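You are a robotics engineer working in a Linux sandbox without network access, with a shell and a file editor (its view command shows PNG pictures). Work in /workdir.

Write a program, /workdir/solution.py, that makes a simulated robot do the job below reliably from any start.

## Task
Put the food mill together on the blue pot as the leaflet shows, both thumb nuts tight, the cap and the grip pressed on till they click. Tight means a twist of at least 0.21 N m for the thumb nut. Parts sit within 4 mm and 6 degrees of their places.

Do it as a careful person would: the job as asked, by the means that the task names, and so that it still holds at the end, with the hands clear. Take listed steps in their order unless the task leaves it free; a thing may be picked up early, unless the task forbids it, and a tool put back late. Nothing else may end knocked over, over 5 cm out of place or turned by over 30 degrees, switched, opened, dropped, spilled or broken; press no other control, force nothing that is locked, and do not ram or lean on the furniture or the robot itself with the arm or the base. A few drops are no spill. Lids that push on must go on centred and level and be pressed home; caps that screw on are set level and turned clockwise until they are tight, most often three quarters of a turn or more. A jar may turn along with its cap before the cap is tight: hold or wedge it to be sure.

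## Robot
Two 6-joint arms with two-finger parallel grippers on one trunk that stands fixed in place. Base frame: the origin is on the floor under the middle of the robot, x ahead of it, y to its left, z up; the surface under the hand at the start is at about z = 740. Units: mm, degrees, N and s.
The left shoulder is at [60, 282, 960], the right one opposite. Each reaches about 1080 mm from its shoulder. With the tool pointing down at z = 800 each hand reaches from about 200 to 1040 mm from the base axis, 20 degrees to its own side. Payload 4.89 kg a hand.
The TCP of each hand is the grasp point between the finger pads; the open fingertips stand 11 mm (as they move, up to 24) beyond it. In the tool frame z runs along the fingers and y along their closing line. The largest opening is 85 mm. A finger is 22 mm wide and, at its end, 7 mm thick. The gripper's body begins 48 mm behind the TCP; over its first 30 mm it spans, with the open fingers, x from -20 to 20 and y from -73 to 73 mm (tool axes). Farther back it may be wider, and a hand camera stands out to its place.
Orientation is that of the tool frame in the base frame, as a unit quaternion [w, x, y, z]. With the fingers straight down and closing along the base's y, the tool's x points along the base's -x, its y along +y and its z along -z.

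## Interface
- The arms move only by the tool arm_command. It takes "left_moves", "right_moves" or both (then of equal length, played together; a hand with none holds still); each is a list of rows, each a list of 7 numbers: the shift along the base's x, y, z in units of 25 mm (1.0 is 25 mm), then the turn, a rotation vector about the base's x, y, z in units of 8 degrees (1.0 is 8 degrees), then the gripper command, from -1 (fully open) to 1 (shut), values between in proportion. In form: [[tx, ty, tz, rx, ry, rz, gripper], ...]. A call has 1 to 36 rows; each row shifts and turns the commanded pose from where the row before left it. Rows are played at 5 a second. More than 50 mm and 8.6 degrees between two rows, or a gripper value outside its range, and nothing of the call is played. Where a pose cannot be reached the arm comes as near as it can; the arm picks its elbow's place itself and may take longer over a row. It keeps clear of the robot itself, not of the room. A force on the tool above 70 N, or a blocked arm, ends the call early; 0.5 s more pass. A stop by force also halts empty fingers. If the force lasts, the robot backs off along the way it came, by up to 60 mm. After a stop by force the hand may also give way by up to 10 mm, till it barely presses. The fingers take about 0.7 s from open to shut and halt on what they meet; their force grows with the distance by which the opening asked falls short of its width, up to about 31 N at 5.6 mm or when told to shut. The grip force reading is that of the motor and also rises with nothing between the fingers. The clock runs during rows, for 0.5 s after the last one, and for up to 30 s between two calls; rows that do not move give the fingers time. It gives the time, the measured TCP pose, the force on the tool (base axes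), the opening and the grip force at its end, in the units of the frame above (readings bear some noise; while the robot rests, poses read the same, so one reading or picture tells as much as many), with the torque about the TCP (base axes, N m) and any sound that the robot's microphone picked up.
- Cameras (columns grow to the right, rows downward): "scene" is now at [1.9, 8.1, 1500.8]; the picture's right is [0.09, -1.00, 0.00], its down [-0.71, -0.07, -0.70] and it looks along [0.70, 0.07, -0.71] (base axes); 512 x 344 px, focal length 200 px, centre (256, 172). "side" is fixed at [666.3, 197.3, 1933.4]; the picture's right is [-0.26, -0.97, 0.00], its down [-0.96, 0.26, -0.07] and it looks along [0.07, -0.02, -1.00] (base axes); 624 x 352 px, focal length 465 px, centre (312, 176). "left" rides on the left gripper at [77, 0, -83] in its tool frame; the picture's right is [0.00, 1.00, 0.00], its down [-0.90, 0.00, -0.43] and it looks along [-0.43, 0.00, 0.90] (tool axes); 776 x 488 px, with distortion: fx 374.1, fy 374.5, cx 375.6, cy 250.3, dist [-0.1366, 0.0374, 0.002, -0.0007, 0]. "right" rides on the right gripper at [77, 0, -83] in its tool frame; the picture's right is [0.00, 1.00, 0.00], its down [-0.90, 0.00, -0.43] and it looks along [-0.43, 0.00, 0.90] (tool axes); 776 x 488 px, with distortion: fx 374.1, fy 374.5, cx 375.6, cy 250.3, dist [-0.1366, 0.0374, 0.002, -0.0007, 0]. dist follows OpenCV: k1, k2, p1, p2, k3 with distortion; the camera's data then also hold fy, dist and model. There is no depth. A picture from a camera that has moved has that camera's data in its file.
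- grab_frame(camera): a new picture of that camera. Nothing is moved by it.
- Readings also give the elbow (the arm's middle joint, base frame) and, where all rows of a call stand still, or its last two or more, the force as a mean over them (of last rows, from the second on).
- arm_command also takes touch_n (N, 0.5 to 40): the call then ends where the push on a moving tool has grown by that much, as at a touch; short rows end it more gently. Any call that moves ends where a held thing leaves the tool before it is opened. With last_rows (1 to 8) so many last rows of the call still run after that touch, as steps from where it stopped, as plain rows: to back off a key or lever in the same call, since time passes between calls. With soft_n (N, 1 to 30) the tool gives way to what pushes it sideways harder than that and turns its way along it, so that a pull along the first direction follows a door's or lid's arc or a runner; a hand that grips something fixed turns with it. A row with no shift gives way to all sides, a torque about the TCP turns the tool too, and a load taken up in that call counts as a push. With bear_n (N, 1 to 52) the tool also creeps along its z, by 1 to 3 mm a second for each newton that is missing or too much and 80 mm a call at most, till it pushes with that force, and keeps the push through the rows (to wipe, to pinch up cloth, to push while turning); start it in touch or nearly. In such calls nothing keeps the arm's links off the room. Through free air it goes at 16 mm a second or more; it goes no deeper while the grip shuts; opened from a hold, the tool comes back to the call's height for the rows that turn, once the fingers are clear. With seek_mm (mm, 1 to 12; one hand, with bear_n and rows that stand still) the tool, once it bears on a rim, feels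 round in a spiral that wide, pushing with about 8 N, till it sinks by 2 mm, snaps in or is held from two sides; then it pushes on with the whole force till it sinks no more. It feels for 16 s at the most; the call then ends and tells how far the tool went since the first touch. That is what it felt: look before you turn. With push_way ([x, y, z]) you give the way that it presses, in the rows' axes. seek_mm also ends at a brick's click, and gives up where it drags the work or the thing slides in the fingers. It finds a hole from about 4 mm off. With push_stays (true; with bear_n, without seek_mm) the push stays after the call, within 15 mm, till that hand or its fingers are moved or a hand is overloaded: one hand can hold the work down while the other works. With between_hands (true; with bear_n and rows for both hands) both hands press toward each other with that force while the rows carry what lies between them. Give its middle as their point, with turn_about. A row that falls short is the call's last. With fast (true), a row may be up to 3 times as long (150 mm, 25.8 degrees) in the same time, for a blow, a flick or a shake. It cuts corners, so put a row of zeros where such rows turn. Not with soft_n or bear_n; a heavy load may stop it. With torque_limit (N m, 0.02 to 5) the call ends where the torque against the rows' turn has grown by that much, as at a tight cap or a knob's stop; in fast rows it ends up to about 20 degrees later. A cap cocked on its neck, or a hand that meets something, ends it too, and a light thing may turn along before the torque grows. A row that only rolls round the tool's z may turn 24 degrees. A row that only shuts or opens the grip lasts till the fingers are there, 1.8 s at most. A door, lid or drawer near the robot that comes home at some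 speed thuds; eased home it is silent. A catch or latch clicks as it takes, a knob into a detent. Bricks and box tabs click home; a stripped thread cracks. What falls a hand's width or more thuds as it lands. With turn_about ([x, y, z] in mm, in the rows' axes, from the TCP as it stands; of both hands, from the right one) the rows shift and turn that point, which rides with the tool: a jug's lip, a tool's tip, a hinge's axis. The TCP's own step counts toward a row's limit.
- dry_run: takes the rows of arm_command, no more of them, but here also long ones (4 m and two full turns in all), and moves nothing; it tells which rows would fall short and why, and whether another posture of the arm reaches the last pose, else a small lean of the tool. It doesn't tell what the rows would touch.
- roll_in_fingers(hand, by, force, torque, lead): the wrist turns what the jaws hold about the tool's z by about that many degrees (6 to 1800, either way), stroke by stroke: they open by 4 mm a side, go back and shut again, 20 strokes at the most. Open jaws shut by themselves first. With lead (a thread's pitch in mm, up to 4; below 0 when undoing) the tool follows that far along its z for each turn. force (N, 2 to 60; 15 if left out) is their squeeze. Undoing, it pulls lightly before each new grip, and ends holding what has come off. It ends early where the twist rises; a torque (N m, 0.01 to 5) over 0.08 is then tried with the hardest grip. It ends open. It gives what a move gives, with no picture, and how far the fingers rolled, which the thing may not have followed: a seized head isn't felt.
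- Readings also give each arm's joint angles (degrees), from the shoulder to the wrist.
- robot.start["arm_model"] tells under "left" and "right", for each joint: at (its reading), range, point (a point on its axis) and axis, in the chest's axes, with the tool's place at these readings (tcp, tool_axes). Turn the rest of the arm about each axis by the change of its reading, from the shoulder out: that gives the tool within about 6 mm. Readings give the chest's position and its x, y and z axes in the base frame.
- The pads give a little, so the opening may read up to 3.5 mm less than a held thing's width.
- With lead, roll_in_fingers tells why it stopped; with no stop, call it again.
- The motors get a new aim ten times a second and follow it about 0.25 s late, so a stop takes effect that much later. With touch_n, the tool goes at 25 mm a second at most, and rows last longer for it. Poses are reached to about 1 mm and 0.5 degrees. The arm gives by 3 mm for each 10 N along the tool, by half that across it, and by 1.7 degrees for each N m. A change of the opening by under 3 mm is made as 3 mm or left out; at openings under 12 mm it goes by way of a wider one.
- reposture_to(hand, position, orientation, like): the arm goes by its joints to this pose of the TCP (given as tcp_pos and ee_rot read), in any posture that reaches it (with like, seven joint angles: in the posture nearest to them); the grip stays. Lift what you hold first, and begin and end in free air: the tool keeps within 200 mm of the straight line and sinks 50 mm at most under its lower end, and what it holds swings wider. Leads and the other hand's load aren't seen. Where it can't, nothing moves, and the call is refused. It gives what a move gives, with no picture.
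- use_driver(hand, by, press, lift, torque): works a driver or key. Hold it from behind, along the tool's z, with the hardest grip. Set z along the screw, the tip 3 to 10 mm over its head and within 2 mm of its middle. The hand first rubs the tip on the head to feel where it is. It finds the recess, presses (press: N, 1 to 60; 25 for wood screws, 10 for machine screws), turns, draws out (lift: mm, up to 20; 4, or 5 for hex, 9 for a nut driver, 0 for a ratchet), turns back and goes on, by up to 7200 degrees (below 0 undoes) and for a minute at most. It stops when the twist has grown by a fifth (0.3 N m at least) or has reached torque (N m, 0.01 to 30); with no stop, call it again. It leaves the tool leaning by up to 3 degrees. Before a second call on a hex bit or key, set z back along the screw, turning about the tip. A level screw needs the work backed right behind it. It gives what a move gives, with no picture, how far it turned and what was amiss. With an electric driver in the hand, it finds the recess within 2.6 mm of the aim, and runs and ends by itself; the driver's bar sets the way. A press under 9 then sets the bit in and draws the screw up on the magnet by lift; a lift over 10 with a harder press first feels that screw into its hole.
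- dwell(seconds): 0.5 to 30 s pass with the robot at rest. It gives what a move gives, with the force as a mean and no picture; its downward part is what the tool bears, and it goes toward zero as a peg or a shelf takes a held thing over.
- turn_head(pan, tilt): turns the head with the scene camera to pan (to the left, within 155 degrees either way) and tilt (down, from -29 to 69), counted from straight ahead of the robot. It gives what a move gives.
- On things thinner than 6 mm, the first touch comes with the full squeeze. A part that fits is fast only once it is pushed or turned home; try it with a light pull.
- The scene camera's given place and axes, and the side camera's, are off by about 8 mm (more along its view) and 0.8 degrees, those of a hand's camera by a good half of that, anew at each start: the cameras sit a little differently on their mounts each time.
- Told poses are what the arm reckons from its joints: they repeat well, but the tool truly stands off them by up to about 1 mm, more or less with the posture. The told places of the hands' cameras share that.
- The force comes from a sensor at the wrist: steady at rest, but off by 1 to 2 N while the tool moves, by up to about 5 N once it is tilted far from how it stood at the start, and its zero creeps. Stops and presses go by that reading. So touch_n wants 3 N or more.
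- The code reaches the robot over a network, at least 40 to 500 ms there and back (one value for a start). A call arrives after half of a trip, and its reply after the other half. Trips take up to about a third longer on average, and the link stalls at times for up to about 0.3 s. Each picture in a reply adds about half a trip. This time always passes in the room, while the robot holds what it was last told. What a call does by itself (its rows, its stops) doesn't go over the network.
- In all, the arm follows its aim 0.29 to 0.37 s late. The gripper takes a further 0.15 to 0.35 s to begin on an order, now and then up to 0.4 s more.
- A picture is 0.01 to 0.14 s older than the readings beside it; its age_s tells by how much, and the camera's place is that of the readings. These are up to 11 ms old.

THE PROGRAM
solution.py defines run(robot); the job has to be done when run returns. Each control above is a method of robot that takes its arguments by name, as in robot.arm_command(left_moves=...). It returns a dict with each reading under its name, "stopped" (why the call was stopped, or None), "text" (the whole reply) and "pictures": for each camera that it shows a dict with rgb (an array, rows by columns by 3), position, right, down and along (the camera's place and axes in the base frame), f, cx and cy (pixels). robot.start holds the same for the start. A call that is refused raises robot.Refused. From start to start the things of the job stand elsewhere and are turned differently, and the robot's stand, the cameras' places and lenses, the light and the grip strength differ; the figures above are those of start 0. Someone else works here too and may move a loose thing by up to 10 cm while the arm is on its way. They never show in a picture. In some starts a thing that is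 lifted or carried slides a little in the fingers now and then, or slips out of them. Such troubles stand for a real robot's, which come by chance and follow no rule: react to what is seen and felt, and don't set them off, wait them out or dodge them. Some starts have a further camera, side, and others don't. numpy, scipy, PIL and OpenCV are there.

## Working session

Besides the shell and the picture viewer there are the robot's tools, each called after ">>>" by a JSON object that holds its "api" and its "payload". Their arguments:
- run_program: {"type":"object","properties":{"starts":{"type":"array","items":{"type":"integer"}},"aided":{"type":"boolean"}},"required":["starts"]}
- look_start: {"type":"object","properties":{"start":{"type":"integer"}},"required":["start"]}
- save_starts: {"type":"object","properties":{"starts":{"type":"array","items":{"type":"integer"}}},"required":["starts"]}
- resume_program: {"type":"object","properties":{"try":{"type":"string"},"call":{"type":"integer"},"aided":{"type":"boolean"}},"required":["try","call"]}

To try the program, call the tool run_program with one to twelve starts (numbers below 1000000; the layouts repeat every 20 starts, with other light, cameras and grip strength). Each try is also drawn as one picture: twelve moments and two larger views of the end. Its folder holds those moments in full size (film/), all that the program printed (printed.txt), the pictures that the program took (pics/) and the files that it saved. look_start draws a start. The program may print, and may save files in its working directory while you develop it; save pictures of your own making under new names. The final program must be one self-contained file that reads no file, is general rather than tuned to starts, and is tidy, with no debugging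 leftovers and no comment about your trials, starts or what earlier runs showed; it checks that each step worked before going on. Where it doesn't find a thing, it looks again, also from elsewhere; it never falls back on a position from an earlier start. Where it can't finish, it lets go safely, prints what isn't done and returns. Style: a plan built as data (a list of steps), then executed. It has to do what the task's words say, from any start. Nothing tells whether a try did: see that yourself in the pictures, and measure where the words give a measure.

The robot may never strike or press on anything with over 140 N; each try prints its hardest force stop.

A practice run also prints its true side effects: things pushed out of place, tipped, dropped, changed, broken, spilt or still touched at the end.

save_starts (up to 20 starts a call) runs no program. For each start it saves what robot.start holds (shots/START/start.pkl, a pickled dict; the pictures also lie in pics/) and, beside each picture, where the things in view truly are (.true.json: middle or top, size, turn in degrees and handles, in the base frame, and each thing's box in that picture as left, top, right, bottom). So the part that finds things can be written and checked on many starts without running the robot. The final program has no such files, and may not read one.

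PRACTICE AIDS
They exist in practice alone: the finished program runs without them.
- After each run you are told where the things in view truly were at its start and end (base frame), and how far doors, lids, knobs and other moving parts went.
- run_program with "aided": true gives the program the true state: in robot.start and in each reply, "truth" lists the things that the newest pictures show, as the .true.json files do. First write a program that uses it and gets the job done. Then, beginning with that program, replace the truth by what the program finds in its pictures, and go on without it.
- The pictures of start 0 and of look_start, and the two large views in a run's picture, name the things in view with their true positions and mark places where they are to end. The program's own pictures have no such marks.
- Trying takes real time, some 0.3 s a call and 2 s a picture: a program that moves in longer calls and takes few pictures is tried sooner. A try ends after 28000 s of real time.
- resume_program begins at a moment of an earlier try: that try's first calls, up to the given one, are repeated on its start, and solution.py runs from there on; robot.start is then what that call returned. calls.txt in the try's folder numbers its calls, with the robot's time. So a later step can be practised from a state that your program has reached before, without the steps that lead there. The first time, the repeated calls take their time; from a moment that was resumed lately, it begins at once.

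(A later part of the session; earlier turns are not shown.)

```bash
cd /workdir; cat src/40_find.py src/50_hand.py
```

```text
# ----------------------------------------------------------------------------------------------
# Finding things on the table
# ----------------------------------------------------------------------------------------------

RESTS = {       # how a thing can lie, the likeliest way first: how far it leans, and to which of its sides
    "sweeper": [(0, 0), (115.3, 7), (19.2, 202)], "spring": [(0, 0), (90, 0)], "collar": [(0, 0), (90, 0)],
    "bar": [(0, 0), (90, 90), (177.2, 0)], "nut": [(0, 0), (180, 0), (90, 0), (44.5, 0)],
    "crank": [(0, 0), (90, 87), (90, -87), (165.6, 180)], "cap": [(0, 0), (90, 0), (146, 0), (180, 0)],
    "grip": [(83.7, 0), (0, 0), (180, 0)],
}
SYMMETRY = {"pot": 180, "bar": 180, "bowl": 360, "sweeper": 360, "crank": 360}
STEEL, RED = (-0.21, 0.35, 0.1), (0.66, 0.26, -0.78)
TINTS = {       # against the table's wood: the logarithms of red / green, blue / green and green
    "crank": RED, "cap": RED, "nut": (-0.21, 0.37, -0.7), "grip": (0.1, -0.12, -0.18),
    "collar": (-0.2, 0.34, 0.38), "spring": (-0.16, 0.32, -0.27), "bowl": (-0.18, 0.33, -0.34),
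}
ON_TABLE = (6, 6, 0, 0, 0, 6)       # the slack of a thing that is known to rest on the table
SURE = 0.3                          # the merit from which a thing counts as found
UNMOVED = {"bar": 0.62, "crank": 0.55}      # long parts still match in part when moved along themselves


class Thing:
    """A thing in the room. Its pose is None at first; while it is `lost`, that is where it last was."""

    def __init__(self, name):
        self.name, self.kind = name, name.split()[-1]
        self.solids = SHAPES[self.kind]
        self.cloud = surface(self.solids, 5.0)
        self.size = np.linalg.norm(self.cloud, axis=1).max()
        self.span = np.ptp(self.cloud, axis=0)[:2].min()
        self.middle = (self.cloud.min(0) + self.cloud.max(0)) / 2
        tilts = [turn(y=angle) @ turn(z=-side) for angle, side in RESTS.get(self.kind, [(0, 0)])]
        self.rests = [raised(tilt, TABLE - self.foot(tilt)) for tilt in tilts]
        self.pose, self.lost = None, True
        self.berth = None       # where it was last taken from the table
        self.searches = 0       # how often it has been lost
        self.false_alarms = 0   # how often it seemed gone, and was found in the same place

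    def foot(self, pose):
        """The height of the thing's lowest point at a pose."""
        return apply(pose, self.cloud)[:, 2].min()

    def on_table(self):
        """Does it lie on the table in one of its usual ways?"""
        usual = max(rest[2, :3] @ self.pose[2, :3] for rest in self.rests) > 0.99
        return usual and self.foot(self.pose) < TABLE + 3

    def yaws(self, rest, step):
        """The turns about the vertical that make a difference to the thing as it rests."""
        return np.arange(0, 360 if 10 < lean(rest) < 170 else SYMMETRY.get(self.kind, 1), step)

    def guesses(self, seen):
        """All ways in which the thing might rest on the table, if it was seen at about this pose."""
        nearest = max(self.rests, key=lambda rest: rest[2, :3] @ seen[2, :3])
        middle, bearing = apply(seen, self.middle), heading(seen @ inv(nearest))
        turned = [turn(z=bearing + yaw) @ rest for rest in self.rests for yaw in self.yaws(rest, 30)]
        return [shift(*(middle - apply(pose, self.middle))[:2]) @ pose for pose in turned]

    def tumbles(self, seen):
        """Attitudes that the thing may have after a fall: any if it is round, else near the one seen."""
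        dice = np.random.default_rng(self.searches)
        if self.kind in SYMMETRY:
            steps = dice.normal(size=(900, 3)) * np.linspace(3, 30, 900)[:, None]
            rolls = dice.choice((0, 0, 90, -90, 180) if self.kind in ("bar", "crank") else (0,), 900)
            poses = [turn(*step) @ seen @ turn(x=roll) for step, roll in zip(steps, rolls)]
        else:
            lowest = -1 if max(map(lean, self.rests)) > 170 else 0
            poses = [turn(z=137.5 * k) @ turn(y=math.degrees(math.acos(height)))
                     for k, height in enumerate(np.linspace(1, lowest, 200))]
        return poses

    def others(self, things):
        return [other for other in things if other is not self and other.pose is not None]

    def screens(self, things, pose):
        """What of the other things might hide this one at a pose."""
        return [(other.solids, other.pose) for other in self.others(things)
                if apart(other.pose, pose) < self.size + 2.5 * other.size]

    def outline(self, pose):
        """Some points of the edges that show from straight above, and their tangents."""
        points, tangents, weights = edges_seen(self.solids, pose, np.array([1.0, 2.0, 5e3]), 3.0)
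        pick = np.unique(np.searchsorted(weights.cumsum(), np.arange(0.5, 100) / 100 * weights.sum()))
        return apply(pose, points[pick]), tangents[pick] @ pose[:3, :3].T

    def tint(self, pose, views, screens):
        """The colour that the views show where the thing would be, well inside its outline."""
        tints = []
        for view in views:
            points = apply(pose, self.cloud[::1 + len(self.cloud) // 300])
            for solids, place in [(self.solids, pose), *screens]:
                points = points[~blocked(solids, place, points, view.eye)]
            if len(points) > 10:
                points = 0.75 * points + 0.25 * points.mean(0)
                seen = view.unhidden(view.pixels(points))
                tints += [np.median(view.tints(points[seen]), 0)] if seen.sum() > 10 else []
        return np.median(tints, 0) if tints else np.ones(3)

    def sighting(self, pose, views, things, slack=ON_TABLE, by_colour=0.15):
        """Fits the thing from a guess. Returns how well it matches there, and the pose."""
        screens = self.screens(things, pose)
        pose, support = fit(self.solids, pose, views, slack, screens)
        tint = np.array(TINTS.get(self.kind, STEEL))
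        miss = (self.tint(pose, views, screens) - tint) / ([0.06, 0.06, 0.3] + 0.25 * np.abs(tint))
        return support * math.exp(-0.5 * by_colour * miss @ miss), pose

    def fits_in(self, pose, things):
        """Could the thing lie so, borne by the table or by other things and not cutting into them?"""
        others = np.vstack([apply(other.pose, other.cloud) for other in self.others(things)
                            if not other.lost and other.kind != "leaflet"])
        height, gap = self.foot(pose) - TABLE, cKDTree(others).query(apply(pose, self.cloud))[0].min()
        return height > -4 and min(height, gap) < 5 and sunk(self.solids, pose, others) < 3

    def make_out(self, guess, reach, views, things):
        """The best sighting within reach of a guess: in one of the thing's usual rests if that is
        convincing, else in any attitude."""
        sightings = [self.sighting(pose, views, things) for pose in self.guesses(guess) if vacant(self, pose, things)]
        if all(merit < 0.65 for merit, _ in sightings):
            middle, reach = apply(guess, self.middle)[:2], reach + self.size
            chart = Chart(views, middle - reach, middle + reach, max(2.0, self.size / 25))
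            for pose in chart.matches_aloft(self, guess, 30):
                merit, pose = self.sighting(pose, views, things, (4, 4, 5, 8, 8, 8))
                sightings.append((merit - 0.08, pose))
        sightings.sort(key=lambda sighting: -sighting[0])
        return next((sighting for sighting in sightings if self.fits_in(sighting[1], things)), (0.0, guess))


class Chart:
    """The edges that views show over a patch of the table, laid out on one level after another."""

    def __init__(self, views, low, high, cell):
        self.views, self.cell = views, cell
        axes = [np.arange(a, b, cell) for a, b in zip(low, high)]
        self.grid = np.stack(np.meshgrid(*axes, [TABLE], indexing="ij"), -1)[:, :, 0]
        self.layers = {}

    def layer(self, level):
        if level not in self.layers:
            total, count = 0.0, 0.5
            for view in self.views:
                pixels = view.pixels(self.grid + [0, 0, 2 * self.cell * level])
                edge = edge_field(view.colours(pixels))
                seen = ndimage.binary_erosion(view.unhidden(pixels)) & view.unexplained(pixels)
                total, count = total + seen * edge / (np.abs(edge) + 0.06 ** 2), count + seen
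            self.layers[level] = ndimage.gaussian_filter(total / count, 0.7).astype(np.complex64)
        return self.layers[level]

    def score(self, points, tangents):
        """For each cell: how well an outline, shifted there, lies along edges."""
        total = np.zeros(self.grid.shape[:2], np.float32)
        cells = np.round((points - [0, 0, TABLE]) / self.cell / [1, 1, 2]).astype(int)
        for (i, j, level), (x, y, _) in zip(cells, tangents):
            here = np.s_[max(-i, 0):-i if i > 0 else None, max(-j, 0):-j if j > 0 else None]
            there = np.s_[max(i, 0):i if i < 0 else None, max(j, 0):j if j < 0 else None]
            total[here] -= (self.layer(level)[there] * complex(y, -x) ** 2).real
        return total / len(cells)

    def matches(self, thing, rest, things, count):
        """The free places at which the thing's outline from above lies best along edges."""
        points, tangents = thing.outline(rest)
        turns = [turn(z=yaw) for yaw in thing.yaws(rest, math.degrees(2.5 * self.cell / thing.size))]
        best, which = np.full(self.grid.shape[:2], -1.0), 0
        for k, turned in enumerate(turns):
            score = self.score(apply(turned, points), apply(turned, tangents))
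            best, which = np.maximum(best, score), np.where(score > best, k, which)
        peaks = np.argwhere(best == ndimage.maximum_filter(best, 5 + int(thing.size / self.cell)))
        places = (shift(*self.grid[peak][:2]) @ turns[which[peak]] @ rest
                  for peak in sorted(map(tuple, peaks), key=lambda peak: -best[peak]))
        return itertools.islice((pose for pose in places if vacant(thing, pose, things)), count)

    def match_aloft(self, thing, attitude):
        """The best score of a thing in an attitude at any place and height, and its pose there."""
        pose = shift(*-apply(attitude, thing.middle)) @ attitude
        pose = raised(pose, TABLE - thing.foot(pose))
        points, tangents = thing.outline(pose)
        heights = np.arange(0, 150, 2 * self.cell)
        scores = np.array([self.score(points + [0, 0, height], tangents) for height in heights])
        level, *cell = np.unravel_index(scores.argmax(), scores.shape)
        return scores.max(), shift(*self.grid[tuple(cell)][:2], heights[level]) @ pose

    def matches_aloft(self, thing, seen, count):
        """The best matches of a thing that may lie on others."""
        attitudes, rated, dice = thing.tumbles(seen), [], np.random.default_rng(thing.searches)
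        for _ in range(3 if thing.kind in SYMMETRY else 1):
            rated += [self.match_aloft(thing, attitude) for attitude in attitudes]
            rated.sort(key=lambda pair: -pair[0])
            attitudes = [turn(*step) @ pose for _, pose in rated[:15] for step in dice.normal(0, 6, (10, 3))]
        return [pose for _, pose in rated[:count]]

    def sightings(self, wanted, things, every_rest, by_colour):
        """The merits and poses of the matches with the wanted things, the surest first."""
        sightings = [(*thing.sighting(pose, self.views, things, by_colour=by_colour), thing)
                     for thing in wanted for rest in thing.rests[:None if every_rest else 1]
                     for pose in self.matches(thing, rest, things, 8)]
        return sorted(sightings, key=lambda sighting: -sighting[0])

    def find(self, wanted, things, every_rest=False):
        """Gives each wanted thing the pose that matches best."""
        for merit, pose, thing in self.sightings(wanted, things, every_rest, by_colour=1.0):
            if merit > SURE and thing.lost and vacant(thing, pose, things):
                thing.pose, thing.lost = pose, False

    def bare(self):
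        """The cells in which some view shows wood."""
        return np.any([view.unhidden(view.pixels(self.grid))
                       & (np.abs(view.tints(self.grid)) < [0.09, 0.15, 0.5]).all(-1)
                       for view in self.views], 0)

    def table_sides(self, inset):
        """Lines (a, b, c), set in from the table's edges; a x + b y + c is below 0 inside of them."""
        labels, _ = ndimage.label(ndimage.binary_opening(self.bare, iterations=2))
        top = labels == np.bincount(labels[labels > 0]).argmax()
        return ConvexHull(self.grid[top][:, :2]).equations + [0, 0, inset]

    def find_leaflet(self, leaflet):
        """The leaflet's stand is where no view shows wood, with wood before it and at its sides."""
        around = np.mgrid[-40:41, -40:41, 0:1].reshape(3, 81, 81).transpose(1, 2, 0) * self.cell
        best = 0.6
        for yaw in range(0, 360, 3):
            x, y, _ = apply(turn(z=-yaw), around).transpose(2, 0, 1)
            under = (np.abs(x) < 210) & (y > 0) & (y < 100)
            beside = (np.abs(x) < 250) & (y > -25) & (y < 100) & ~under
            kernel = beside / beside.sum() - under / under.sum()
            score = cv2.filter2D(self.bare.astype(np.float32), -1, kernel, borderType=cv2.BORDER_CONSTANT)
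            if score.max() > best:
                best = score.max()
                leaflet.pose = shift(*self.grid.reshape(-1, 3)[score.argmax()]) @ turn(z=yaw)
                leaflet.lost = False


def vacant(thing, pose, things):
    """Does no other thing stand on the spot where the thing would have its middle?"""
    middle = apply(pose, thing.middle)
    points = np.vstack([(0, 0, 0), *[apply(other.pose, other.cloud) for other in thing.others(things)
                                     if not other.lost]])
    return np.linalg.norm((points - middle)[points[:, 2] < middle[2] + 45, :2], axis=1).min() > 6


# ----------------------------------------------------------------------------------------------
# The arms
# ----------------------------------------------------------------------------------------------

DOWN = turn(y=180)
OPENINGS = (0.0, 8.8, 19.2, 29.2, 42.4, 64.4, OPEN)
GRIPPER_ORDERS = (1.0, 0.8, 0.55, 0.3, 0.0, -0.5, -1.0)
STRETCH = 806.0         # how far a wrist is taken from its shoulder at the most


class Setback(Exception):
    """Something did not go as planned."""


def tool_at(x, y, z, yaw=0.0):
    """The tool pointing down; with no yaw its camera is on the robot's side."""
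    return shift(x, y, z) @ turn(z=yaw) @ DOWN


def between(start, end, pace, pivot=np.eye(4), long_way=False):
    """Poses from one to another, in steps that fit a row. The frame `pivot`, given in the tool's,
    goes straight, and as much of the turn as can be is made about the vertical."""
    a, b = start @ pivot, end @ pivot
    _, _, z, w = Rotation.from_matrix(b[:3, :3] @ a[:3, :3].T).as_quat()
    spin = wrap(2 * math.degrees(math.atan2(z, w)))
    spin -= math.copysign(360, spin) * long_way
    rest = offset(a, turn(z=-spin) @ b)[3:]
    way = b[:3, 3] - a[:3, 3]
    angle = math.hypot(spin, np.linalg.norm(rest))
    length = np.linalg.norm(way) + math.radians(angle) * np.linalg.norm(pivot[:3, 3])
    count = max(1, math.ceil(max(length / pace, angle / 8)))
    return [nudged(nudged(a, np.r_[way, rest] * k / count), np.r_[0, 0, 0, 0, 0, spin * k / count])
            @ inv(pivot) for k in range(1, count + 1)]


def thinned(poses, pace):
    """As few of the poses after the first as keep the steps within a row."""
    rows = [poses[0]]
    for pose, following in zip(poses[1:], poses[2:]):
        step = offset(rows[-1], following)
        if np.linalg.norm(step[:3]) > pace or np.linalg.norm(step[3:]) > 8:
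            rows.append(pose)
    return [*rows[1:], poses[-1]]


def legs(pace, *corners):
    return [pose for start, end in zip(corners, corners[1:]) if np.abs(offset(start, end)).max() > 0.1
            for pose in between(start, end, pace)]


class Hand:
    """One arm: its readings, the pose that it was last told (`aim`), its camera and its load."""

    def __init__(self, robot, name):
        self.robot, self.name = robot, name
        self.side = 1 if name == "left" else -1
        self.base = np.array([60.0, 420.0 * self.side, 960.0])
        self.home = tool_at(470, 620 * self.side, 1100)
        self.mount = TOLD_MOUNT
        self.load, self.hold = None, np.eye(4)      # the thing held, and its pose in the tool's frame
        self.heard = ""
        self.snags = []     # poses at which a grasp came to nothing
        self.read(robot.start)
        self.aim, self.opening = self.pose, OPEN

    def read(self, reply):
        w, x, y, z = reply[self.name + "_ee_rot"]
        self.pose = shift(*reply[self.name + "_tcp_pos"])
        self.pose[:3, :3] = Rotation.from_quat([x, y, z, w]).as_matrix()
        self.width = float(np.clip(reply[self.name + "_width"], 0, OPEN))
        self.stopped = reply.get("stopped") or ""
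        self.heard += " ".join(line for line in reply.get("text", "").splitlines() if line.startswith("heard"))

    def wrist(self, tools):
        """For poses of the tool: the centres of the wrist's three joints, from the tool toward
        the forearm, and the angle of the last joint."""
        right, left, ahead, place = np.moveaxis(np.asarray(tools)[..., :3, :], -1, 0)
        last = place - 242.1 * ahead
        x, y, _ = np.moveaxis(last - self.base, -1, 0)
        bearing = np.arctan2(y, x) + self.side * np.arcsin(134.2 / np.maximum(np.hypot(x, y), 135.0))
        across = np.stack([-np.sin(bearing), np.cos(bearing), 0 * bearing], -1)
        link = unit(np.cross(ahead, across))
        roll = np.degrees(np.arctan2((link * left).sum(-1), -(link * right).sum(-1)))
        middle = last - 100.0 * link
        return (last, middle, middle + 134.2 * self.side * across), roll

    def stretch(self, tools):
        return np.linalg.norm(self.wrist(tools)[0][2] - self.base, axis=-1)

    def spare(self, tools, standing=False):
        """By about how many mm the arm could go on at these poses; below 0 if it can't take them.
        The tool is kept well off the axis of the wrist's first joint, where the wrist would flip."""
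        (_, middle, first), roll = self.wrist(tools)
        stretch = np.linalg.norm(first - self.base, axis=-1)
        bend = np.degrees(np.arccos(np.abs((unit(first - middle) * np.asarray(tools)[..., :3, 2]).sum(-1))))
        return np.min([STRETCH - stretch, stretch - 250 - 60 * standing, 10 * (165 - np.abs(roll)),
                       10 * (bend - 34 - 7 * standing)], 0)

    def drawn_in(self, tools):
        """The poses, each shifted toward the shoulder as far as the arm's length demands."""
        tools = np.array(tools)
        for _ in range(3):
            arm = self.wrist(tools)[0][2] - self.base
            beyond = np.maximum(np.linalg.norm(arm, axis=-1) - STRETCH + 1, 0)
            tools[..., :2, 3] -= beyond[..., None] * unit(arm[..., :2])
        return tools

    def balls(self, tools, carried):
        """For each pose: the balls `carried`, given in the tool's frame, and those of the arm."""
        tools = np.asarray(tools)
        joints, _ = self.wrist(tools)
        forearm = [joints[2] + share * (self.base - joints[2]) for share in (0.1, 0.2, 0.3, 0.4)]
        centres = np.einsum("nij,kj->nki", tools[:, :3, :3], carried[:, :3]) + tools[:, None, :3, 3]
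        centres = np.concatenate([centres, np.stack([*joints, *forearm], 1)], 1)
        return centres, np.r_[carried[:, 3], [62.0] * 3, [50.0] * 4]

    def play(self, poses, opening=None, **options):
        """Runs through the poses, a row each. Tells whether a touch that was asked for ended that."""
        self.opening = self.opening if opening is None else opening
        order = float(np.interp(self.opening, OPENINGS, GRIPPER_ORDERS))
        for first in range(0, len(poses), 36):
            path, before = [self.aim, *poses[first:first + 36]], self.pose
            rows = [[*map(float, offset(a, b) / [25, 25, 25, 8, 8, 8]), order]
                    for a, b in zip(path, path[1:])]
            self.read(self.robot.arm_command(**{self.name + "_moves": rows}, **options))
            cut_short = self.stopped or "bear_n" in options
            self.aim = nudged(self.aim, offset(before, self.pose)) if cut_short else path[-1]
            if self.load is not None and (self.width < 1.0 or "left the tool" in self.stopped):
                load, self.load = self.load, None
                load.pose, load.lost = self.pose @ self.hold, True
                load.pose = raised(load.pose, TABLE - load.foot(load.pose))
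                raise Setback(f"the {load.name} slipped out of the fingers")
            if self.stopped and not options:
                raise Setback(self.stopped)
            if self.stopped:
                return True
        return False

    def move(self, goal, pace=40.0, **options):
        return self.play(between(self.aim, goal, pace), **options)

    def feel_to(self, goal, near=10.0):
        """Moves toward a pose until the tool meets something, slowly for the last `near` mm."""
        way = offset(goal, self.aim)
        length = np.linalg.norm(way[:3])
        if length > near + 2 and self.move(nudged(goal, way * near / length), pace=5, touch_n=5):
            return True
        return self.move(goal, pace=1.5, touch_n=4)

    def set_fingers(self, opening):
        self.play([self.aim] * 3, opening)

    def look(self):
        """A picture. Later moves count from the pose that it was taken at."""
        view = View(self.robot.grab_frame(camera=self.name)["pictures"][self.name], self, self.width)
        self.aim = view.tool
        return view
```

```bash
cd /workdir; cat src/60_plan.py
```

```text
# ----------------------------------------------------------------------------------------------
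# Planning grasps, ways through the air and stops on the table
# ----------------------------------------------------------------------------------------------

class Pinch(NamedTuple):
    """Where a part can be held: on both sides of a line along the z of the frame `at`."""
    low: float
    high: float
    width: float
    round: bool = True      # if not, the fingers have to close along that frame's y
    floor: float = -1e3     # the height in that frame that the fingers have to stay above
    at: np.ndarray = np.eye(4)


def by_faces(half, height):
    """A pinch on a part's top and bottom."""
    return Pinch(-half, half, height, round=False, at=shift(z=height / 2) @ turn(x=90) @ turn(y=90))


PINCHES = {
    "disc": [Pinch(8, 20, 12, floor=5.5)], "sweeper": [Pinch(62, 89, 10)], "spring": [Pinch(17, 28, 19, floor=16)],
    "collar": [Pinch(0, 11, 28)], "bar": [Pinch(0, 10, 24, round=False)], "nut": [Pinch(6, 16, 30)],
    "crank": [Pinch(0, 16, 24, round=False), Pinch(12, 36, 8, floor=12, at=shift(70))],
    "cap": [Pinch(2, 15, 22)], "grip": [Pinch(30, 40, 31)],
}
MAKESHIFTS = {      # further pinches, for a part that has fallen awkwardly
    "spring": [Pinch(0, 28, 19), by_faces(8, 28)], "collar": [by_faces(10, 11.3)], "bar": [by_faces(10, 16)],
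    "nut": [by_faces(7, 17)], "crank": [by_faces(10, 16), Pinch(0, 9, 17, round=False, at=shift(42))],
    "cap": [by_faces(4, 19)], "grip": [Pinch(2, 26, 24), by_faces(4, 46)],
}
SQUARE = Pinch(94, 106, 6.7, round=False, floor=95)     # of the sweeper, above the bar
RIMS = {        # a wall's radius and height where it is held, its slope, and the bearings clear of handles
    "bowl": (93.6, 70, 20, [quarter + a for quarter in range(0, 360, 90) for a in (28, 45, 62)]),
    "pot": (88, 72, 0, [half + a for half in (0, 180) for a in range(45, 136, 15)]),
}
TILTS = (0, 15, -15, 25, -25, 35, -35, 45, -45)
MARGIN = 4.0            # the least gap between a hand or its load and anything else
CLEARANCE = 22.0        # the gap that they keep on their way, where there is room for it
HOVER = shift(z=-70)    # where the tool looks from, and comes from, when it takes or leaves a thing


class Grasp(NamedTuple):
    tool: np.ndarray    # in the thing's frame
    width: float
    strain: float       # how awkward it is, counted in degrees of tilt
    play: float = 20.0  # by how much wider the fingers are opened for it
    margin: float = MARGIN

    @property
    def opening(self):
        return self.width + self.play

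    def shifted(self, step):
        return self._replace(tool=self.tool @ shift(*step))


class Carry(NamedTuple):
    hand: Hand
    grasp: Grasp
    goal: np.ndarray


def fingertips(pinch, tool, floors):
    """The shifts from `tool` with which the fingertips cover a pinch and stay above some planes,
    the best first."""
    places = np.mgrid[-10:11, 0:1, -12:21].reshape(3, -1).T
    line = apply(inv(tool), [(0, 0, z) for z in np.linspace(pinch.low, pinch.high, 12)])
    inside = np.minimum(11 - np.abs(line[:, 0] - places[:, :1]), places[:, 2:] - line[:, 2])
    cover = np.clip(inside / 4, 0, 1).mean(1) * (pinch.high - pinch.low)
    corners = [(10 * x, (pinch.width / 2 + 10) * y, 0) for x in SIDES for y in SIDES]
    cover *= (apply(tool, places[:, None] + corners) @ floors[:, :3].T + floors[:, 3] >= 0).all((1, 2))
    order = np.argsort(0.05 * np.linalg.norm(places, axis=1) - cover, kind="stable")
    return places[order[cover[order] > 2.5]] - [0, 0, tip_reach(pinch.width)]


def pinch_choices(thing, pinch, pose, goal, tilts, slant=0.2):
    """Each way to turn the tool for a pinch so that the closing line rises by no more than `slant`
    at either pose: the grasp, and the shifts from which one has to be chosen for it."""
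    now, then = pose @ pinch.at, goal @ pinch.at
    up, up_then = now[2, :3], then[2, :3]
    floors = np.array([(*up, now[2, 3] - thing.foot(pose) - 1.9), (0, 0, 1, -pinch.floor),
                       (*up_then, then[2, 3] - thing.foot(goal) - 1.9)])
    leaning = up if 10 < lean(now) < 170 else up_then
    yaws = math.degrees(math.atan2(leaning[1], leaning[0])) + np.arange(0, 360, 15) if pinch.round else (0, 180)
    body, knuckles = cKDTree(thing.cloud), hand_balls(pinch.width)[hand_balls(pinch.width)[:, 3] > 9]
    for yaw, tilt in itertools.product(yaws, tilts):
        closing = turn(z=yaw)[:3, 1]
        if max(abs(closing @ up), abs(closing @ up_then)) > slant:
            continue
        tool = shift(z=(pinch.low + pinch.high) / 2)
        tool[:3, 1], tool[:3, 2] = closing, unit(closing * (closing @ up) - up)
        tool[:3, 0] = np.cross(closing, tool[:3, 2])
        tool = tool @ turn(y=tilt)
        tilt_then = lean(then @ tool @ DOWN)
        if tilt_then < 75 and len(shifts := fingertips(pinch, tool, floors)):
            tool = pinch.at @ tool
            if (body.query(apply(tool, knuckles[:, :3] + shifts[0]))[0] > knuckles[:, 3]).all():
                yield Grasp(tool, pinch.width, max(abs(tilt), tilt_then)), shifts


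def grasps_of(thing, pose=np.eye(4), goal=np.eye(4), tilts=(0,), pinches=None):
    """The ways to hold a thing that lies as at `pose` and is to lie as at `goal`. The fingers
    close level, and the tool may tilt about their closing line."""
    if thing.kind in RIMS:
        radius, height, slope, bearings = RIMS[thing.kind]
        return [Grasp(turn(z=bearing - 90) @ shift(0, radius, height) @ turn(x=-slope) @ turn(z=flip)
                      @ DOWN @ shift(z=14 - tip_reach(4.0)), 4.0, 0)
                for bearing in bearings for flip in (0, 180)]
    choices = ([grasp.shifted(shifts[0]) for grasp, shifts in pinch_choices(thing, pinch, pose, goal, tilts)]
               for pinch in pinches or PINCHES[thing.kind])
    return next(filter(None, choices), [])


def makeshift_grasps(thing, around):
    """Every hold on a thing as it lies among the points `around`, also with the hand askew, with
    the very tips of the fingers and with no room to spare."""
    if thing.kind in RIMS:
        yield from grasps_of(thing)
        return
    for pinch in PINCHES[thing.kind] + MAKESHIFTS.get(thing.kind, []):
        choices = pinch_choices(thing, pinch, thing.pose, thing.pose, (*TILTS, 55, -55, 65, -65), slant=0.75)
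        for (grasp, shifts), (play, margin) in itertools.product(choices, ((16, 2.0), (9, 0.0))):
            balls, shifts = hand_balls(grasp.width + play), shifts[::5]
            balls = balls[balls[:, 3] < 13]
            centres = apply(thing.pose @ grasp.tool, shifts[:, None] + balls[:, :3])
            free = (around.query(centres, distance_upper_bound=16)[0] - balls[:, 3] > margin + 0.2).all(1)
            if free.any():
                best = shifts[free.argmax()]
                strain = grasp.strain + 2 * np.linalg.norm(best - shifts[0])
                yield Grasp(grasp.shifted(best).tool, grasp.width, strain, play, margin)


def righted(thing, grasp):
    """The thing on the table, as nearly upright as a hand with this grasp can hold it."""
    poses = [turn(x=roll) @ turn(y=pitch) for roll in range(-180, 180, 10) for pitch in range(-80, 81, 10)]
    pose = min((pose for pose in poses if lean(pose @ grasp.tool @ DOWN) < 66),
               key=lambda pose: lean(pose) + 2 * thing.size * abs(pose[2, 0]) * (thing.kind in ("bar", "crank")))
    balls = hand_balls(grasp.width + 20)
    lowest = (apply(pose @ grasp.tool, balls[:, :3])[:, 2] - balls[:, 3] - 2).min()
    return raised(pose, TABLE - min(thing.foot(pose), lowest))


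def load_balls(thing, hold):
    points = apply(hold, thing.cloud[::1 + len(thing.cloud) // 250])
    return np.c_[points, np.full(len(points), 2.0 + thing.size / 40)]


class Space:
    """The room that some things, each at a pose, leave to a hand."""

    def __init__(self, standing):
        points = np.vstack([(0, 0, 0), *[apply(pose, thing.cloud) for thing, pose in standing]])
        self.tree = cKDTree(points)
        bare = np.ones((500, 600), bool)
        bare[self.cells(points)] = False
        self.bare = 4.0 * ndimage.distance_transform_edt(bare)

    @staticmethod
    def cells(points):
        return tuple(np.moveaxis(np.clip((points[..., :2] + [0, 1000]) / 4, 0, [499, 599]).astype(int), -1, 0))

    def room(self, points):
        """How far, seen from above, the nearest of the points is from the things."""
        return self.bare[self.cells(points)].min(-1)

    def gaps(self, hand, tools, carried):
        """For each pose: how near hand, load and arm come to the things, and the wrist to the table."""
        centres, radii = hand.balls(tools, carried)
        gaps = self.tree.query(centres, distance_upper_bound=120)[0] - radii
        heights = (centres[..., 2] - radii - TABLE)[:, radii > 9]
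        return np.minimum(gaps.min(1), 4 * heights.min(1))

    def comfort(self, hand, tool, grasp):
        """A merit for a grasp at a pose, below 0 if the hand can't go there and leave again."""
        way = np.array([tool, *between(tool, tool @ HOVER, 18.0)])
        spare, way = hand.spare(way), hand.drawn_in(way)
        if min(*spare[:3], *hand.spare(way, standing=True)) < 0:
            return -1.0
        above = [raised(way[-1], height) for height in (30, 60, 90)]
        gap = self.gaps(hand, [*way, *above], hand_balls(grasp.opening)).min() - grasp.margin
        if gap < 0:
            return -1.0
        roll = abs(hand.wrist(tool)[1])
        snags = sum(np.abs(offset(snag, tool)).max() < 20 for snag in hand.snags)
        return 100 + 2 * min(gap, 15) + min(*spare, 25) - 0.8 * grasp.strain - 0.15 * roll - 35 * snags

    def takes(self, pose, grasps, hands):
        """The hands and grasps with which a thing at a pose can be taken, each with its merit."""
        rated = [(self.comfort(hand, pose @ grasp.tool, grasp), hand, grasp) for hand in hands for grasp in grasps]
        return sorted((take for take in rated if take[0] > 0), key=lambda take: -take[0])

    def over(self, hand, track, carried, margin):
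        """The poses of a track, lifted till they clear the things, with ramps between; or None."""
        count = np.arange(len(track))
        heights, tried = track[:, 2, 3].copy(), np.zeros(len(track))
        while heights.max() < 1160:
            track[:, 2, 3] = heights = (heights - 24.0 * np.abs(count - count[:, None])).max(1)
            poses, tight = hand.drawn_in(track), heights != tried
            tight[tight] = self.gaps(hand, poses[tight], carried) < margin
            if not tight.any():
                return poses
            heights, tried = heights + 6.0 * tight, heights
        return None

    def way(self, hand, goal, clearance):
        """A clear path of the hand to a pose, or None. A load stays as low as the things allow."""
        load, pace, pivot = hand.load, 40.0, np.eye(4)
        bare = carried = hand_balls(hand.opening if load is None else round(hand.width))
        if load is not None:
            carried, pace, pivot = np.vstack([bare, load_balls(load, hand.hold)]), 25.0, hand.hold
        least = min(MARGIN, self.gaps(hand, [hand.aim, goal], bare).min() - 2)
        starts, ends = ((pose, hand.drawn_in(pose @ HOVER)) for pose in (hand.aim, goal))
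        for end, margin, start, long_way in itertools.product(ends, (clearance, MARGIN), starts, (False, True)):
            track = np.array([start, *between(start, end, 12.0, pivot, long_way)])
            if load is None:
                track[:, 2, 3] = max(start[2, 3], end[2, 3])
            else:
                track[:, 2, 3] += [TABLE + clearance - load.foot(tool @ hand.hold) for tool in track]
                track[[0, -1], 2, 3] = np.maximum(track[[0, -1], 2, 3], (start[2, 3], end[2, 3]))
            if (track := self.over(hand, track, carried, margin)) is not None:
                path = np.array([*legs(pace / 2, hand.aim, start, track[0]), *thinned(track, pace),
                                 *legs(pace / 2, track[-1], end, goal)])
                if hand.spare(path).min() > -6 and self.gaps(hand, path, bare).min() >= least:
                    return list(path)
        return None


class Router:
    """Finds the carries that bring a thing from the table to one of its seats, by way of free
    spots. `now` is the space around it, `later` the same with the mill where it is going to be."""

    def __init__(self, thing, hands, now, later, table, seats, height):
        self.thing, self.hands, self.now, self.later = thing, hands, now, later
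        self.rests = [rest for rest in thing.rests
                      if lean(rest) < lean(thing.pose) + 5 and not 10 < lean(rest) < 80]
        self.endings = list(self.ways_to_seat(np.array(seats), height))
        self.spots = self.free_spots(table)
        able = np.zeros(len(self.spots), bool)
        for _, carry in self.endings:
            able |= carry.hand.spare(self.spots @ carry.grasp.tool @ HOVER) > 10
        self.last_spots = self.spots[able & (self.spots[:, 2, 2] > 0.99)]
        off_centre = np.linalg.norm(self.spots[:, :2, 3] - [650, 100], axis=1)
        self.first_spots = self.spots[np.argsort(off_centre, kind="stable")][::7]

    def ways_to_seat(self, seats, height):
        """For each untilted grasp of the first hand: the best seat that it serves, with a merit."""
        hand = self.hands[0]
        for grasp in grasps_of(self.thing):
            tools = np.stack([shift(z=above) @ seats @ grasp.tool for above in (10, height)], 1)
            spare = hand.spare(tools).min(1)
            merit = np.minimum(spare, 25) - 0.2 * np.abs(hand.wrist(tools[:, 0])[1])
            for k in sorted(np.flatnonzero(spare > 0), key=lambda k: -merit[k]):
                if self.later.gaps(hand, tools[k], hand_balls(grasp.opening)).min() > MARGIN:
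                    yield merit[k], Carry(hand, grasp, seats[k])
                    break

    def free_spots(self, table):
        """Poses with the thing's feet inside the sides `table`, the roomy and near ones first."""
        thing, spots = self.thing, []
        places = np.mgrid[500:1000:25, -400:800:25].reshape(2, -1).T + thing.pose[:2, 3] % 25
        for rest, yaw in itertools.product(self.rests, range(0, 360, 30)):
            pose = turn(z=yaw) @ rest
            points = apply(pose, thing.cloud)
            feet, outline = points[points[:, 2] < TABLE + 4, :2], points[::1 + len(points) // 300, :2]
            inside = -(places @ table[:, :2].T + (feet @ table[:, :2].T).max(0) + table[:, 2]).max(1)
            room = self.later.room(places[:, None] + outline)
            cost = np.linalg.norm(places - thing.pose[:2, 3], axis=1) - 4 * room.clip(0, 60) - 2 * inside.clip(0, 60)
            spots += [(cost[k], shift(*places[k]) @ pose) for k in np.flatnonzero((room > 15) & (inside > 0))]
        return np.array([pose for _, pose in sorted(spots, key=lambda spot: spot[0])]).reshape(-1, 4, 4)

    def straight(self, pose):
        """The best single carry from a pose to a seat, or None."""
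        rated = [(comfort + merit, carry) for merit, carry in self.endings if lean(pose) < 10
                 if (comfort := self.later.comfort(carry.hand, pose @ carry.grasp.tool, carry.grasp)) > 0]
        return [max(rated, key=lambda option: option[0])[1]] if rated else None

    def stops(self, pose, spots):
        """Carries from a pose, one to each of the spots that can be served."""
        takes, able = [], []
        for rest in self.rests:
            alike = np.isclose(spots[:, 2], rest[2]).all(1)
            grasps = grasps_of(self.thing, pose, rest, TILTS) if alike.any() else []
            for _, hand, grasp in self.now.takes(pose, grasps, self.hands):
                takes.append((hand, grasp))
                able.append(alike & (hand.spare(spots @ grasp.tool) > 15))
        for spot, row in zip(spots, np.transpose(able)):
            for hand, grasp in itertools.islice(itertools.compress(takes, row), 6):
                if self.now.comfort(hand, spot @ grasp.tool, grasp) > 0:
                    yield Carry(hand, grasp, spot)
                    break

    def route(self, pose, stops):
        """The carries from a pose to a seat with so many stops, or None."""
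        if stops == 0:
            return self.straight(pose)
        spots = self.last_spots if stops == 1 else self.first_spots
        for carry in itertools.islice(self.stops(pose, spots), 60):
            if rest := self.route(carry.goal, stops - 1):
                return [carry, *rest]
        return None

    def shortest(self, least_stops=0):
        counts = range(least_stops, 3) if self.endings and self.thing.on_table() else ()
        return next(filter(None, (self.route(self.thing.pose, stops) for stops in counts)), None)

    def rescue(self):
        """A carry for a thing that no route starts from, to a free spot; or None."""
        thing, rated = self.thing, []
        for merit, hand, grasp in self.now.takes(thing.pose, list(makeshift_grasps(thing, self.now.tree)), self.hands):
            tool = thing.pose @ grasp.tool
            way = [apply(pose @ inv(grasp.tool), thing.cloud) for pose in between(tool, tool @ HOVER, 5.0)[5:]]
            if self.now.tree.query(np.vstack(way))[0].min() > 3:
                pose = righted(thing, grasp)
                rated.append((merit + grasp.play - lean(pose), hand, grasp, pose))
        spots = [spot for spot in self.first_spots if lean(spot) < 1]
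        spots.sort(key=lambda spot: -min(self.later.room(apply(spot, thing.cloud)), 50))
        for _, hand, grasp, pose in sorted(rated, key=lambda option: -option[0])[:12]:
            for spot in spots[:300]:
                goal = raised(spot, -spot[2, 3]) @ pose
                if self.now.comfort(hand, goal @ grasp.tool, grasp._replace(play=20, margin=MARGIN)) > 0:
                    return Carry(hand, grasp, goal)
        return None
```

```bash
cd /workdir; sed -n 1,330p src/70_work.py
```

```text
# ----------------------------------------------------------------------------------------------
# The work at the table
# ----------------------------------------------------------------------------------------------

class Seat(NamedTuple):
    """Where a part belongs, and three heights above that place."""
    onto: str
    place: np.ndarray   # in the frame of the part that it goes onto
    rest: float         # where its weight alone leaves it
    entry: float        # where it first meets the mill
    clear: float        # from where the camera sees past it
    droop: float = 0.0  # by how many degrees its far end hangs until the cap holds it


SEATS = {
    "bowl": Seat("pot", shift(z=48.5), 0, 36, 55),
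    "disc": Seat("bowl", shift(z=3.5), 0, 8, 90),
    "sweeper": Seat("disc", shift(z=2.8), 0, 20, 90),
    "spring": Seat("sweeper", shift(z=34.2), 0, 83, 97),
    "collar": Seat("sweeper", shift(z=62.2), 0, 55, 72),
    "bar": Seat("bowl", shift(z=80), 0, 44, 58),
    "first nut": Seat("bowl", shift(-110, 0, 90), 6.3, 11, 33),
    "second nut": Seat("bowl", shift(110, 0, 90), 6.3, 11, 33),
    "crank": Seat("sweeper", shift(z=90.2), 0.6, 26, 43, droop=4.6),
    "grip": Seat("crank", shift(70, 0, 9.3), 2, 27, 46),
    "cap": Seat("sweeper", shift(z=106.6), 1.4, 11, 31),
}
SURVEY = (      # x, y, z and yaw of the left hand; the right hand takes the mirror image
    (570, 420, 1100, 0), (770, 480, 1100, 25), (770, 230, 1090, -25), (590, 170, 1100, 0))
SECOND_SURVEY = ((680, 560, 1040, 40), (800, 380, 1040, 70), (720, 150, 1040, -70), (540, 260, 1040, -30))
AREA = (440, -560), (1150, 900)
TWIST, PITCH = 0.32, 1.0    # to what torque the nuts are tightened, in N m, and their thread
PUSHES = (8, 15, 22, 30, 38, 45, 52)    # the forces with which a click is tried for, in N


class Bench:
    """The two hands, what they know of the things, and what they can do with them."""

    def __init__(self, robot):
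        self.robot = robot
        self.left, self.right = self.hands = [Hand(robot, "left"), Hand(robot, "right")]
        self.named = {name: Thing(name) for name in ("leaflet", "pot", *SEATS)}
        self.things = list(self.named.values())
        self.pot, self.bowl = self.named["pot"], self.named["bowl"]
        self.mill = [self.pot]      # what has been put together so far
        self.ready = False          # whether it stands within reach, with room around it
        self.table = None           # the sides of an area that is surely on the table

    @property
    def base(self):
        """The part by which the mill is known in pictures: the pot, until the bowl covers it."""
        return self.mill[:2][-1]

    def nearest(self, pose):
        return self.left if pose[1, 3] > 0 else self.right

    def inside(self, pose):
        """How far a pose is within the area that is surely on the table."""
        return -(self.table @ [*pose[:2, 3], 1]).max()

    def of_kind(self, *kinds):
        return [thing for thing in self.things if thing.kind in kinds]

    def loose(self):
        return [thing for thing in self.things[1:] if thing not in self.mill]

    def coming(self):
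        """The part that goes on next."""
        return next((self.named[name] for name in SEATS if self.named[name] not in self.mill), None)

    def seat(self, part):
        return self.named[SEATS[part.name].onto].pose @ SEATS[part.name].place

    def settled(self, part):
        """Where a part lies when it has just been put on."""
        return self.seat(part) @ shift(z=SEATS[part.name].rest) @ turn(y=SEATS[part.name].droop)

    def move_part(self, part, pose):
        """Notes a new pose of a part of the mill; what sits on it goes along."""
        for rider in self.mill[1:]:
            if SEATS[rider.name].onto == part.name:
                self.move_part(rider, pose @ inv(part.pose) @ rider.pose)
        part.pose = pose

    # Looking

    def tour(self, stations):
        """Pictures of the whole table from high above it."""
        views = []
        for hand in self.hands:
            for x, y, z, yaw in stations:
                self.travel(hand, tool_at(x, y * hand.side, z, yaw * hand.side), OPEN)
                views.append(hand.look())
        return views

    def circle(self, hand, pose, yaws, back=0.0, height=1000.0):
        """Pictures of a place from several sides."""
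        views = []
        for yaw in yaws:
            station = np.array([tool_at(*pose[:2, 3], height, yaw) @ shift(back)])
            self.travel(hand, self.space().over(hand, station, hand_balls(OPEN), CLEARANCE)[0], OPEN)
            views.append(hand.look())
        return views

    def survey(self):
        """Finds all things, and how the cameras sit."""
        views, leaflet = [], self.named["leaflet"]
        for stations in (SURVEY, SECOND_SURVEY):
            views += self.tour(stations)
            for hand in self.hands:
                seat_camera(hand, [view for view in views if view.hand is hand])
            for thing in self.things:
                thing.pose, thing.lost = None, True
            Chart(views, *AREA, 4.0).find(self.of_kind("pot", "bowl", "bar"), self.things)
            calibrate(self.hands, views, leaflet.others(self.things), (10, 6, 4, 2.5, 1.5))
            coarse = Chart(views, AREA[0], np.add(AREA[1], 250), 8.0)
            coarse.find_leaflet(leaflet)
            self.table = coarse.table_sides(25.0)
            for cell, size in ((3.0, 60), (2.0, 0)):
                wanted = [thing for thing in self.things[1:] if thing.lost and thing.span > size]
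                Chart(views, *AREA, cell).find(wanted, self.things, every_rest=stations is SECOND_SURVEY)
            calibrate(self.hands, views, leaflet.others(self.things), (2.5, 1.5))
            if not (missing := [thing.name for thing in self.things if thing.lost]):
                return
        raise Setback("not found: " + ", ".join(missing))

    def searches(self, place):
        """More and more pictures, each time with the area that they cover: around a place at first."""
        views = self.circle(self.nearest(place), place, (-60, 0, 60))
        yield views, (place[:2, 3] - 240, place[:2, 3] + 240)
        for stations in (SURVEY, SECOND_SURVEY):
            views = views + self.tour(stations)
            yield views, AREA

    def find_mill(self):
        base, before = self.base, self.base.pose
        base.rests = [shift(z=before[2, 3])]
        for views, area in self.searches(before):
            Chart(views, *area, 2.0).find([base], [self.named["leaflet"], *self.loose()])
            if not base.lost:
                change, base.pose = base.pose @ inv(before), before
                return self.move_part(self.pot, change @ self.pot.pose)
        raise Setback(f"the {base.name} is nowhere to be seen")

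    def puzzles(self, views):
        """The views, less what the things that are not lost account for."""
        return [view.without([thing for thing in self.things[1:] if not thing.lost]) for view in views]

    def recheck(self, place, views):
        """Sees whether the loose parts around a place still lie where they did."""
        for part in self.loose():
            if not part.lost and apart(part.pose, place) < 90 + part.size:
                part.lost = part.sighting(part.pose, views, self.things)[0] < SURE

    def clues(self, part):
        """Poses at which a lost part may lie, the likelier first, and how far off each may be."""
        last, tried = part.pose, []
        vessels = [shift(*(vessel.pose[:3, 3] - apply(last, part.middle))) @ last for vessel in (self.pot, self.bowl)
                   if vessel is not part and (vessel is self.base or vessel not in self.mill)]
        for stage, (views, area) in enumerate(self.searches(last)):
            if stage == 0:
                self.recheck(last, views)
            sightings = Chart(self.puzzles(views), *area, 2.0).sightings([part], self.things, True, by_colour=0.3)
            clues = [(merit, pose, 20) for merit, pose, _ in sightings[:3] if self.inside(pose) > -45]
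            clues += [(0.4, last, 60)] if part.size > 50 else []
            clues += [(0.39 if apart(inside, last) < 130 else 0.15 + 0.1 * stage, inside, 100) for inside in vessels]
            for merit, pose, reach in sorted(clues, key=lambda clue: -clue[0]):
                if merit > 0.2 and all(apart(pose, other) > 20 or reach > far for other, far in tried):
                    tried.append((pose, reach))
                    yield pose, reach

    def examine(self, part, guess, reach):
        """Looks from close by for a part that rests on the table or else on other things.
        Returns the merit of the best match, and the pose."""
        middle = apply(guess, part.middle)
        yaws, back = ((-110, -37, 37, 110), 15) if reach > 80 else ((-75, 0, 75), 60)
        views = self.puzzles(self.circle(self.nearest(guess), shift(*middle), yaws, back, 890 + part.size))
        return part.make_out(guess, reach, views, self.things)

    def look_for(self, part):
        """Finds a lost part: in its seat, on the table, or in the pot or the bowl."""
        last = part.pose
        part.searches += 1
        if part is self.coming() and apart(last, self.seat(part)) < 60:
            self.admit(part, self.puzzles(self.inspect()))
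        if part.lost:
            part.pose = last
            matches = (self.examine(part, *clue) for clue in self.clues(part))
            pose = next((pose for merit, pose in matches if merit > 0.4), None)
            if pose is None:
                raise Setback(f"the {part.name} is nowhere to be seen")
            part.pose, part.lost = pose, False
            part.false_alarms += apart(last, pose) < 8

    def take_stock(self):
        """Looks for the loose parts that are lost, but not yet for those that a wide one may cover."""
        for part in self.loose():
            covers = [other for other in self.loose() if other.span > 100 and not other.lost]
            if part.lost and all(apart(cover.pose, part.pose) > cover.span for cover in covers):
                self.look_for(part)

    def confirm(self, thing, view):
        """Refines the place of a thing from a close view."""
        merit, pose = thing.sighting(thing.pose, [view], self.things)
        if merit < UNMOVED.get(thing.kind, 0.4) * 0.75 ** thing.false_alarms or apart(pose, thing.pose) > 12:
            thing.lost = True
            raise Setback(f"the {thing.name} is not where it was")
        self.move_part(thing, pose)

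    def look_at_load(self, hand, view):
        """Measures how the load sits in the fingers: as it was taken, unless it clearly has slid."""
        load, pose = hand.load, view.tool @ hand.hold
        if load.kind in RIMS:
            about, slacks = shift(*view.tool[:3, 3]), [(1, 1, 1, 1.5, 1.5, 3), (3, 3, 3, 4, 4, 6)]
        else:
            about, slacks = view.tool, [(0.5, 0.3, 0.7, 0.3, 0.5, 0.3), (1.5, 0.3, 3, 0.5, 3, 1), (4, 0.3, 5, 0.5, 8, 1)]
        fits = [fit(load.solids, pose, [view], slack, about=about) for slack in slacks]
        pose, support = fits[np.argmax([support - 0.08 * k for k, (_, support) in enumerate(fits)])]
        if support < 0.45:
            raise Setback(f"the {load.name} has shifted in the fingers")
        hand.hold = inv(view.tool) @ pose

    def follow(self, part, views, slack, screens=()):
        """Refits a part of the mill."""
        screens = [*part.screens(self.things, part.pose), *screens]
        pose, support = fit(part.solids, part.pose, views, slack, screens)
        if support < SURE:
            self.base.lost, self.ready = True, False
            raise Setback(f"the {part.name} is not where it was")
        self.move_part(part, pose)

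    def inspect(self, yaws=(-55, 55), back=70):
        """Two views of the mill, in which the bowl is found anew."""
        views = self.circle(self.left, self.pot.pose, yaws, back)
        if self.bowl in self.mill:
            self.follow(self.bowl, views, (3, 3, 0.5, 0, 0, 3))
        return views

    def sits(self, part, views, due):
        """Does a part lie at the pose that is due? Wherever it is seen near it, that is noted."""
        slack = (1.5, 1.5, 3, 1.5, 1.5, 3 * (part.kind in SYMMETRY))
        merit, pose = part.sighting(due, views, self.things, slack)
        miss, part.lost = offset(due, pose), merit < 0.45
        right = not part.lost and miss[2] < 3.2 and (np.abs(miss) < (4.5, 4.5, 5.5, 4, 4, 6)).all()
        self.move_part(part, nudged(due, miss * (1, 1, 0, 0, 0, 1)) if right else pose)
        return right

    def admit(self, part, views):
        """Counts a part to the mill if it sits in its place, fast or not yet, and only then."""
        self.mill = [other for other in self.mill if other is not part]
        if self.sits(part, views, self.settled(part)) or self.sits(part, views, self.seat(part)):
            self.mill.append(part)

    # Moving

    def space(self, *without):
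        return Space([(thing, thing.pose) for thing in self.things
                      if thing not in without and thing.pose is not None])

    def travel(self, hand, goal, opening=None, clearance=CLEARANCE):
        """Takes a hand through free air, once the other one is out of its way."""
        for other in self.hands:
            if other is not hand and apart(other.aim, other.home) > 20:
                self.go(other, other.home)
        hand.opening = hand.opening if opening is None else opening
        self.go(hand, goal, clearance)

    def go(self, hand, goal, clearance=CLEARANCE):
        path = self.space(hand.load).way(hand, goal, clearance)
        if path is None:
            raise Setback("no clear way")
        hand.play(path)
        if np.linalg.norm(offset(hand.pose, goal)[:3]) > 12:
            hand.aim = hand.pose
            raise Setback(f"the {hand.name} arm falls short")

    def holds(self, thing, change):
        """The left hand's grasps on a part of the mill that serve before and after a change of its
        pose, the best first."""
        space = self.space(thing) if thing.kind in RIMS else self.space(thing, *self.of_kind("bowl", "bar", "crank"))
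        grasps = grasps_of(thing, pinches=[SQUARE] if thing.kind == "sweeper" else None)
        rated = [(min(merit, space.comfort(hand, change @ thing.pose @ grasp.tool, grasp)), grasp)
                 for merit, hand, grasp in space.takes(thing.pose, grasps, [self.left])]
        return [grasp for merit, grasp in sorted(rated, key=lambda pair: -pair[0]) if merit > 0]

    def best_grasp(self, thing, change=np.eye(4)):
        for grasp in self.holds(thing, change):
            return grasp
        raise Setback(f"no hold on the {thing.name}")

    def reach_for(self, thing, hand, grasp):
        """Brings the open fingers around a thing."""
        tool = thing.pose @ grasp.tool
        hand.snags.append(tool)
        self.travel(hand, hand.drawn_in(tool @ HOVER), grasp.opening)
        self.confirm(thing, hand.look())
        tool = thing.pose @ grasp.tool
        hand.move(hand.drawn_in(tool @ shift(z=-55)))
        hand.aim = hand.pose
        if hand.move(tool, pace=5, touch_n=6):
            raise Setback(f"the fingers met something at the {thing.name}")
        hand.snags.pop()

    def close_on(self, thing, hand, grasp):
        self.reach_for(thing, hand, grasp)
        hand.set_fingers(0.0)
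        if abs(hand.width - grasp.width + 1) > 4 or hand.width < 1.0:
            hand.snags.append(hand.aim)
            thing.lost = thing not in self.mill
            raise Setback(f"the fingers missed the {thing.name}")

    def take(self, thing, hand, grasp):
        self.close_on(thing, hand, grasp)
        hand.load, hand.hold = thing, inv(grasp.tool)
        if thing.berth is None or thing.on_table():
            thing.berth = thing.pose
        thing.pose = thing.berth

    def back_off(self, hand):
        hand.move(hand.drawn_in(hand.aim @ HOVER), pace=15)
        hand.aim = hand.pose

    def let_go(self, hand):
        hand.load = None
        hand.set_fingers(min(round(hand.width) + 18.0, OPEN))
        self.back_off(hand)

    def set_down(self, hand, goal, clearance=CLEARANCE):
```

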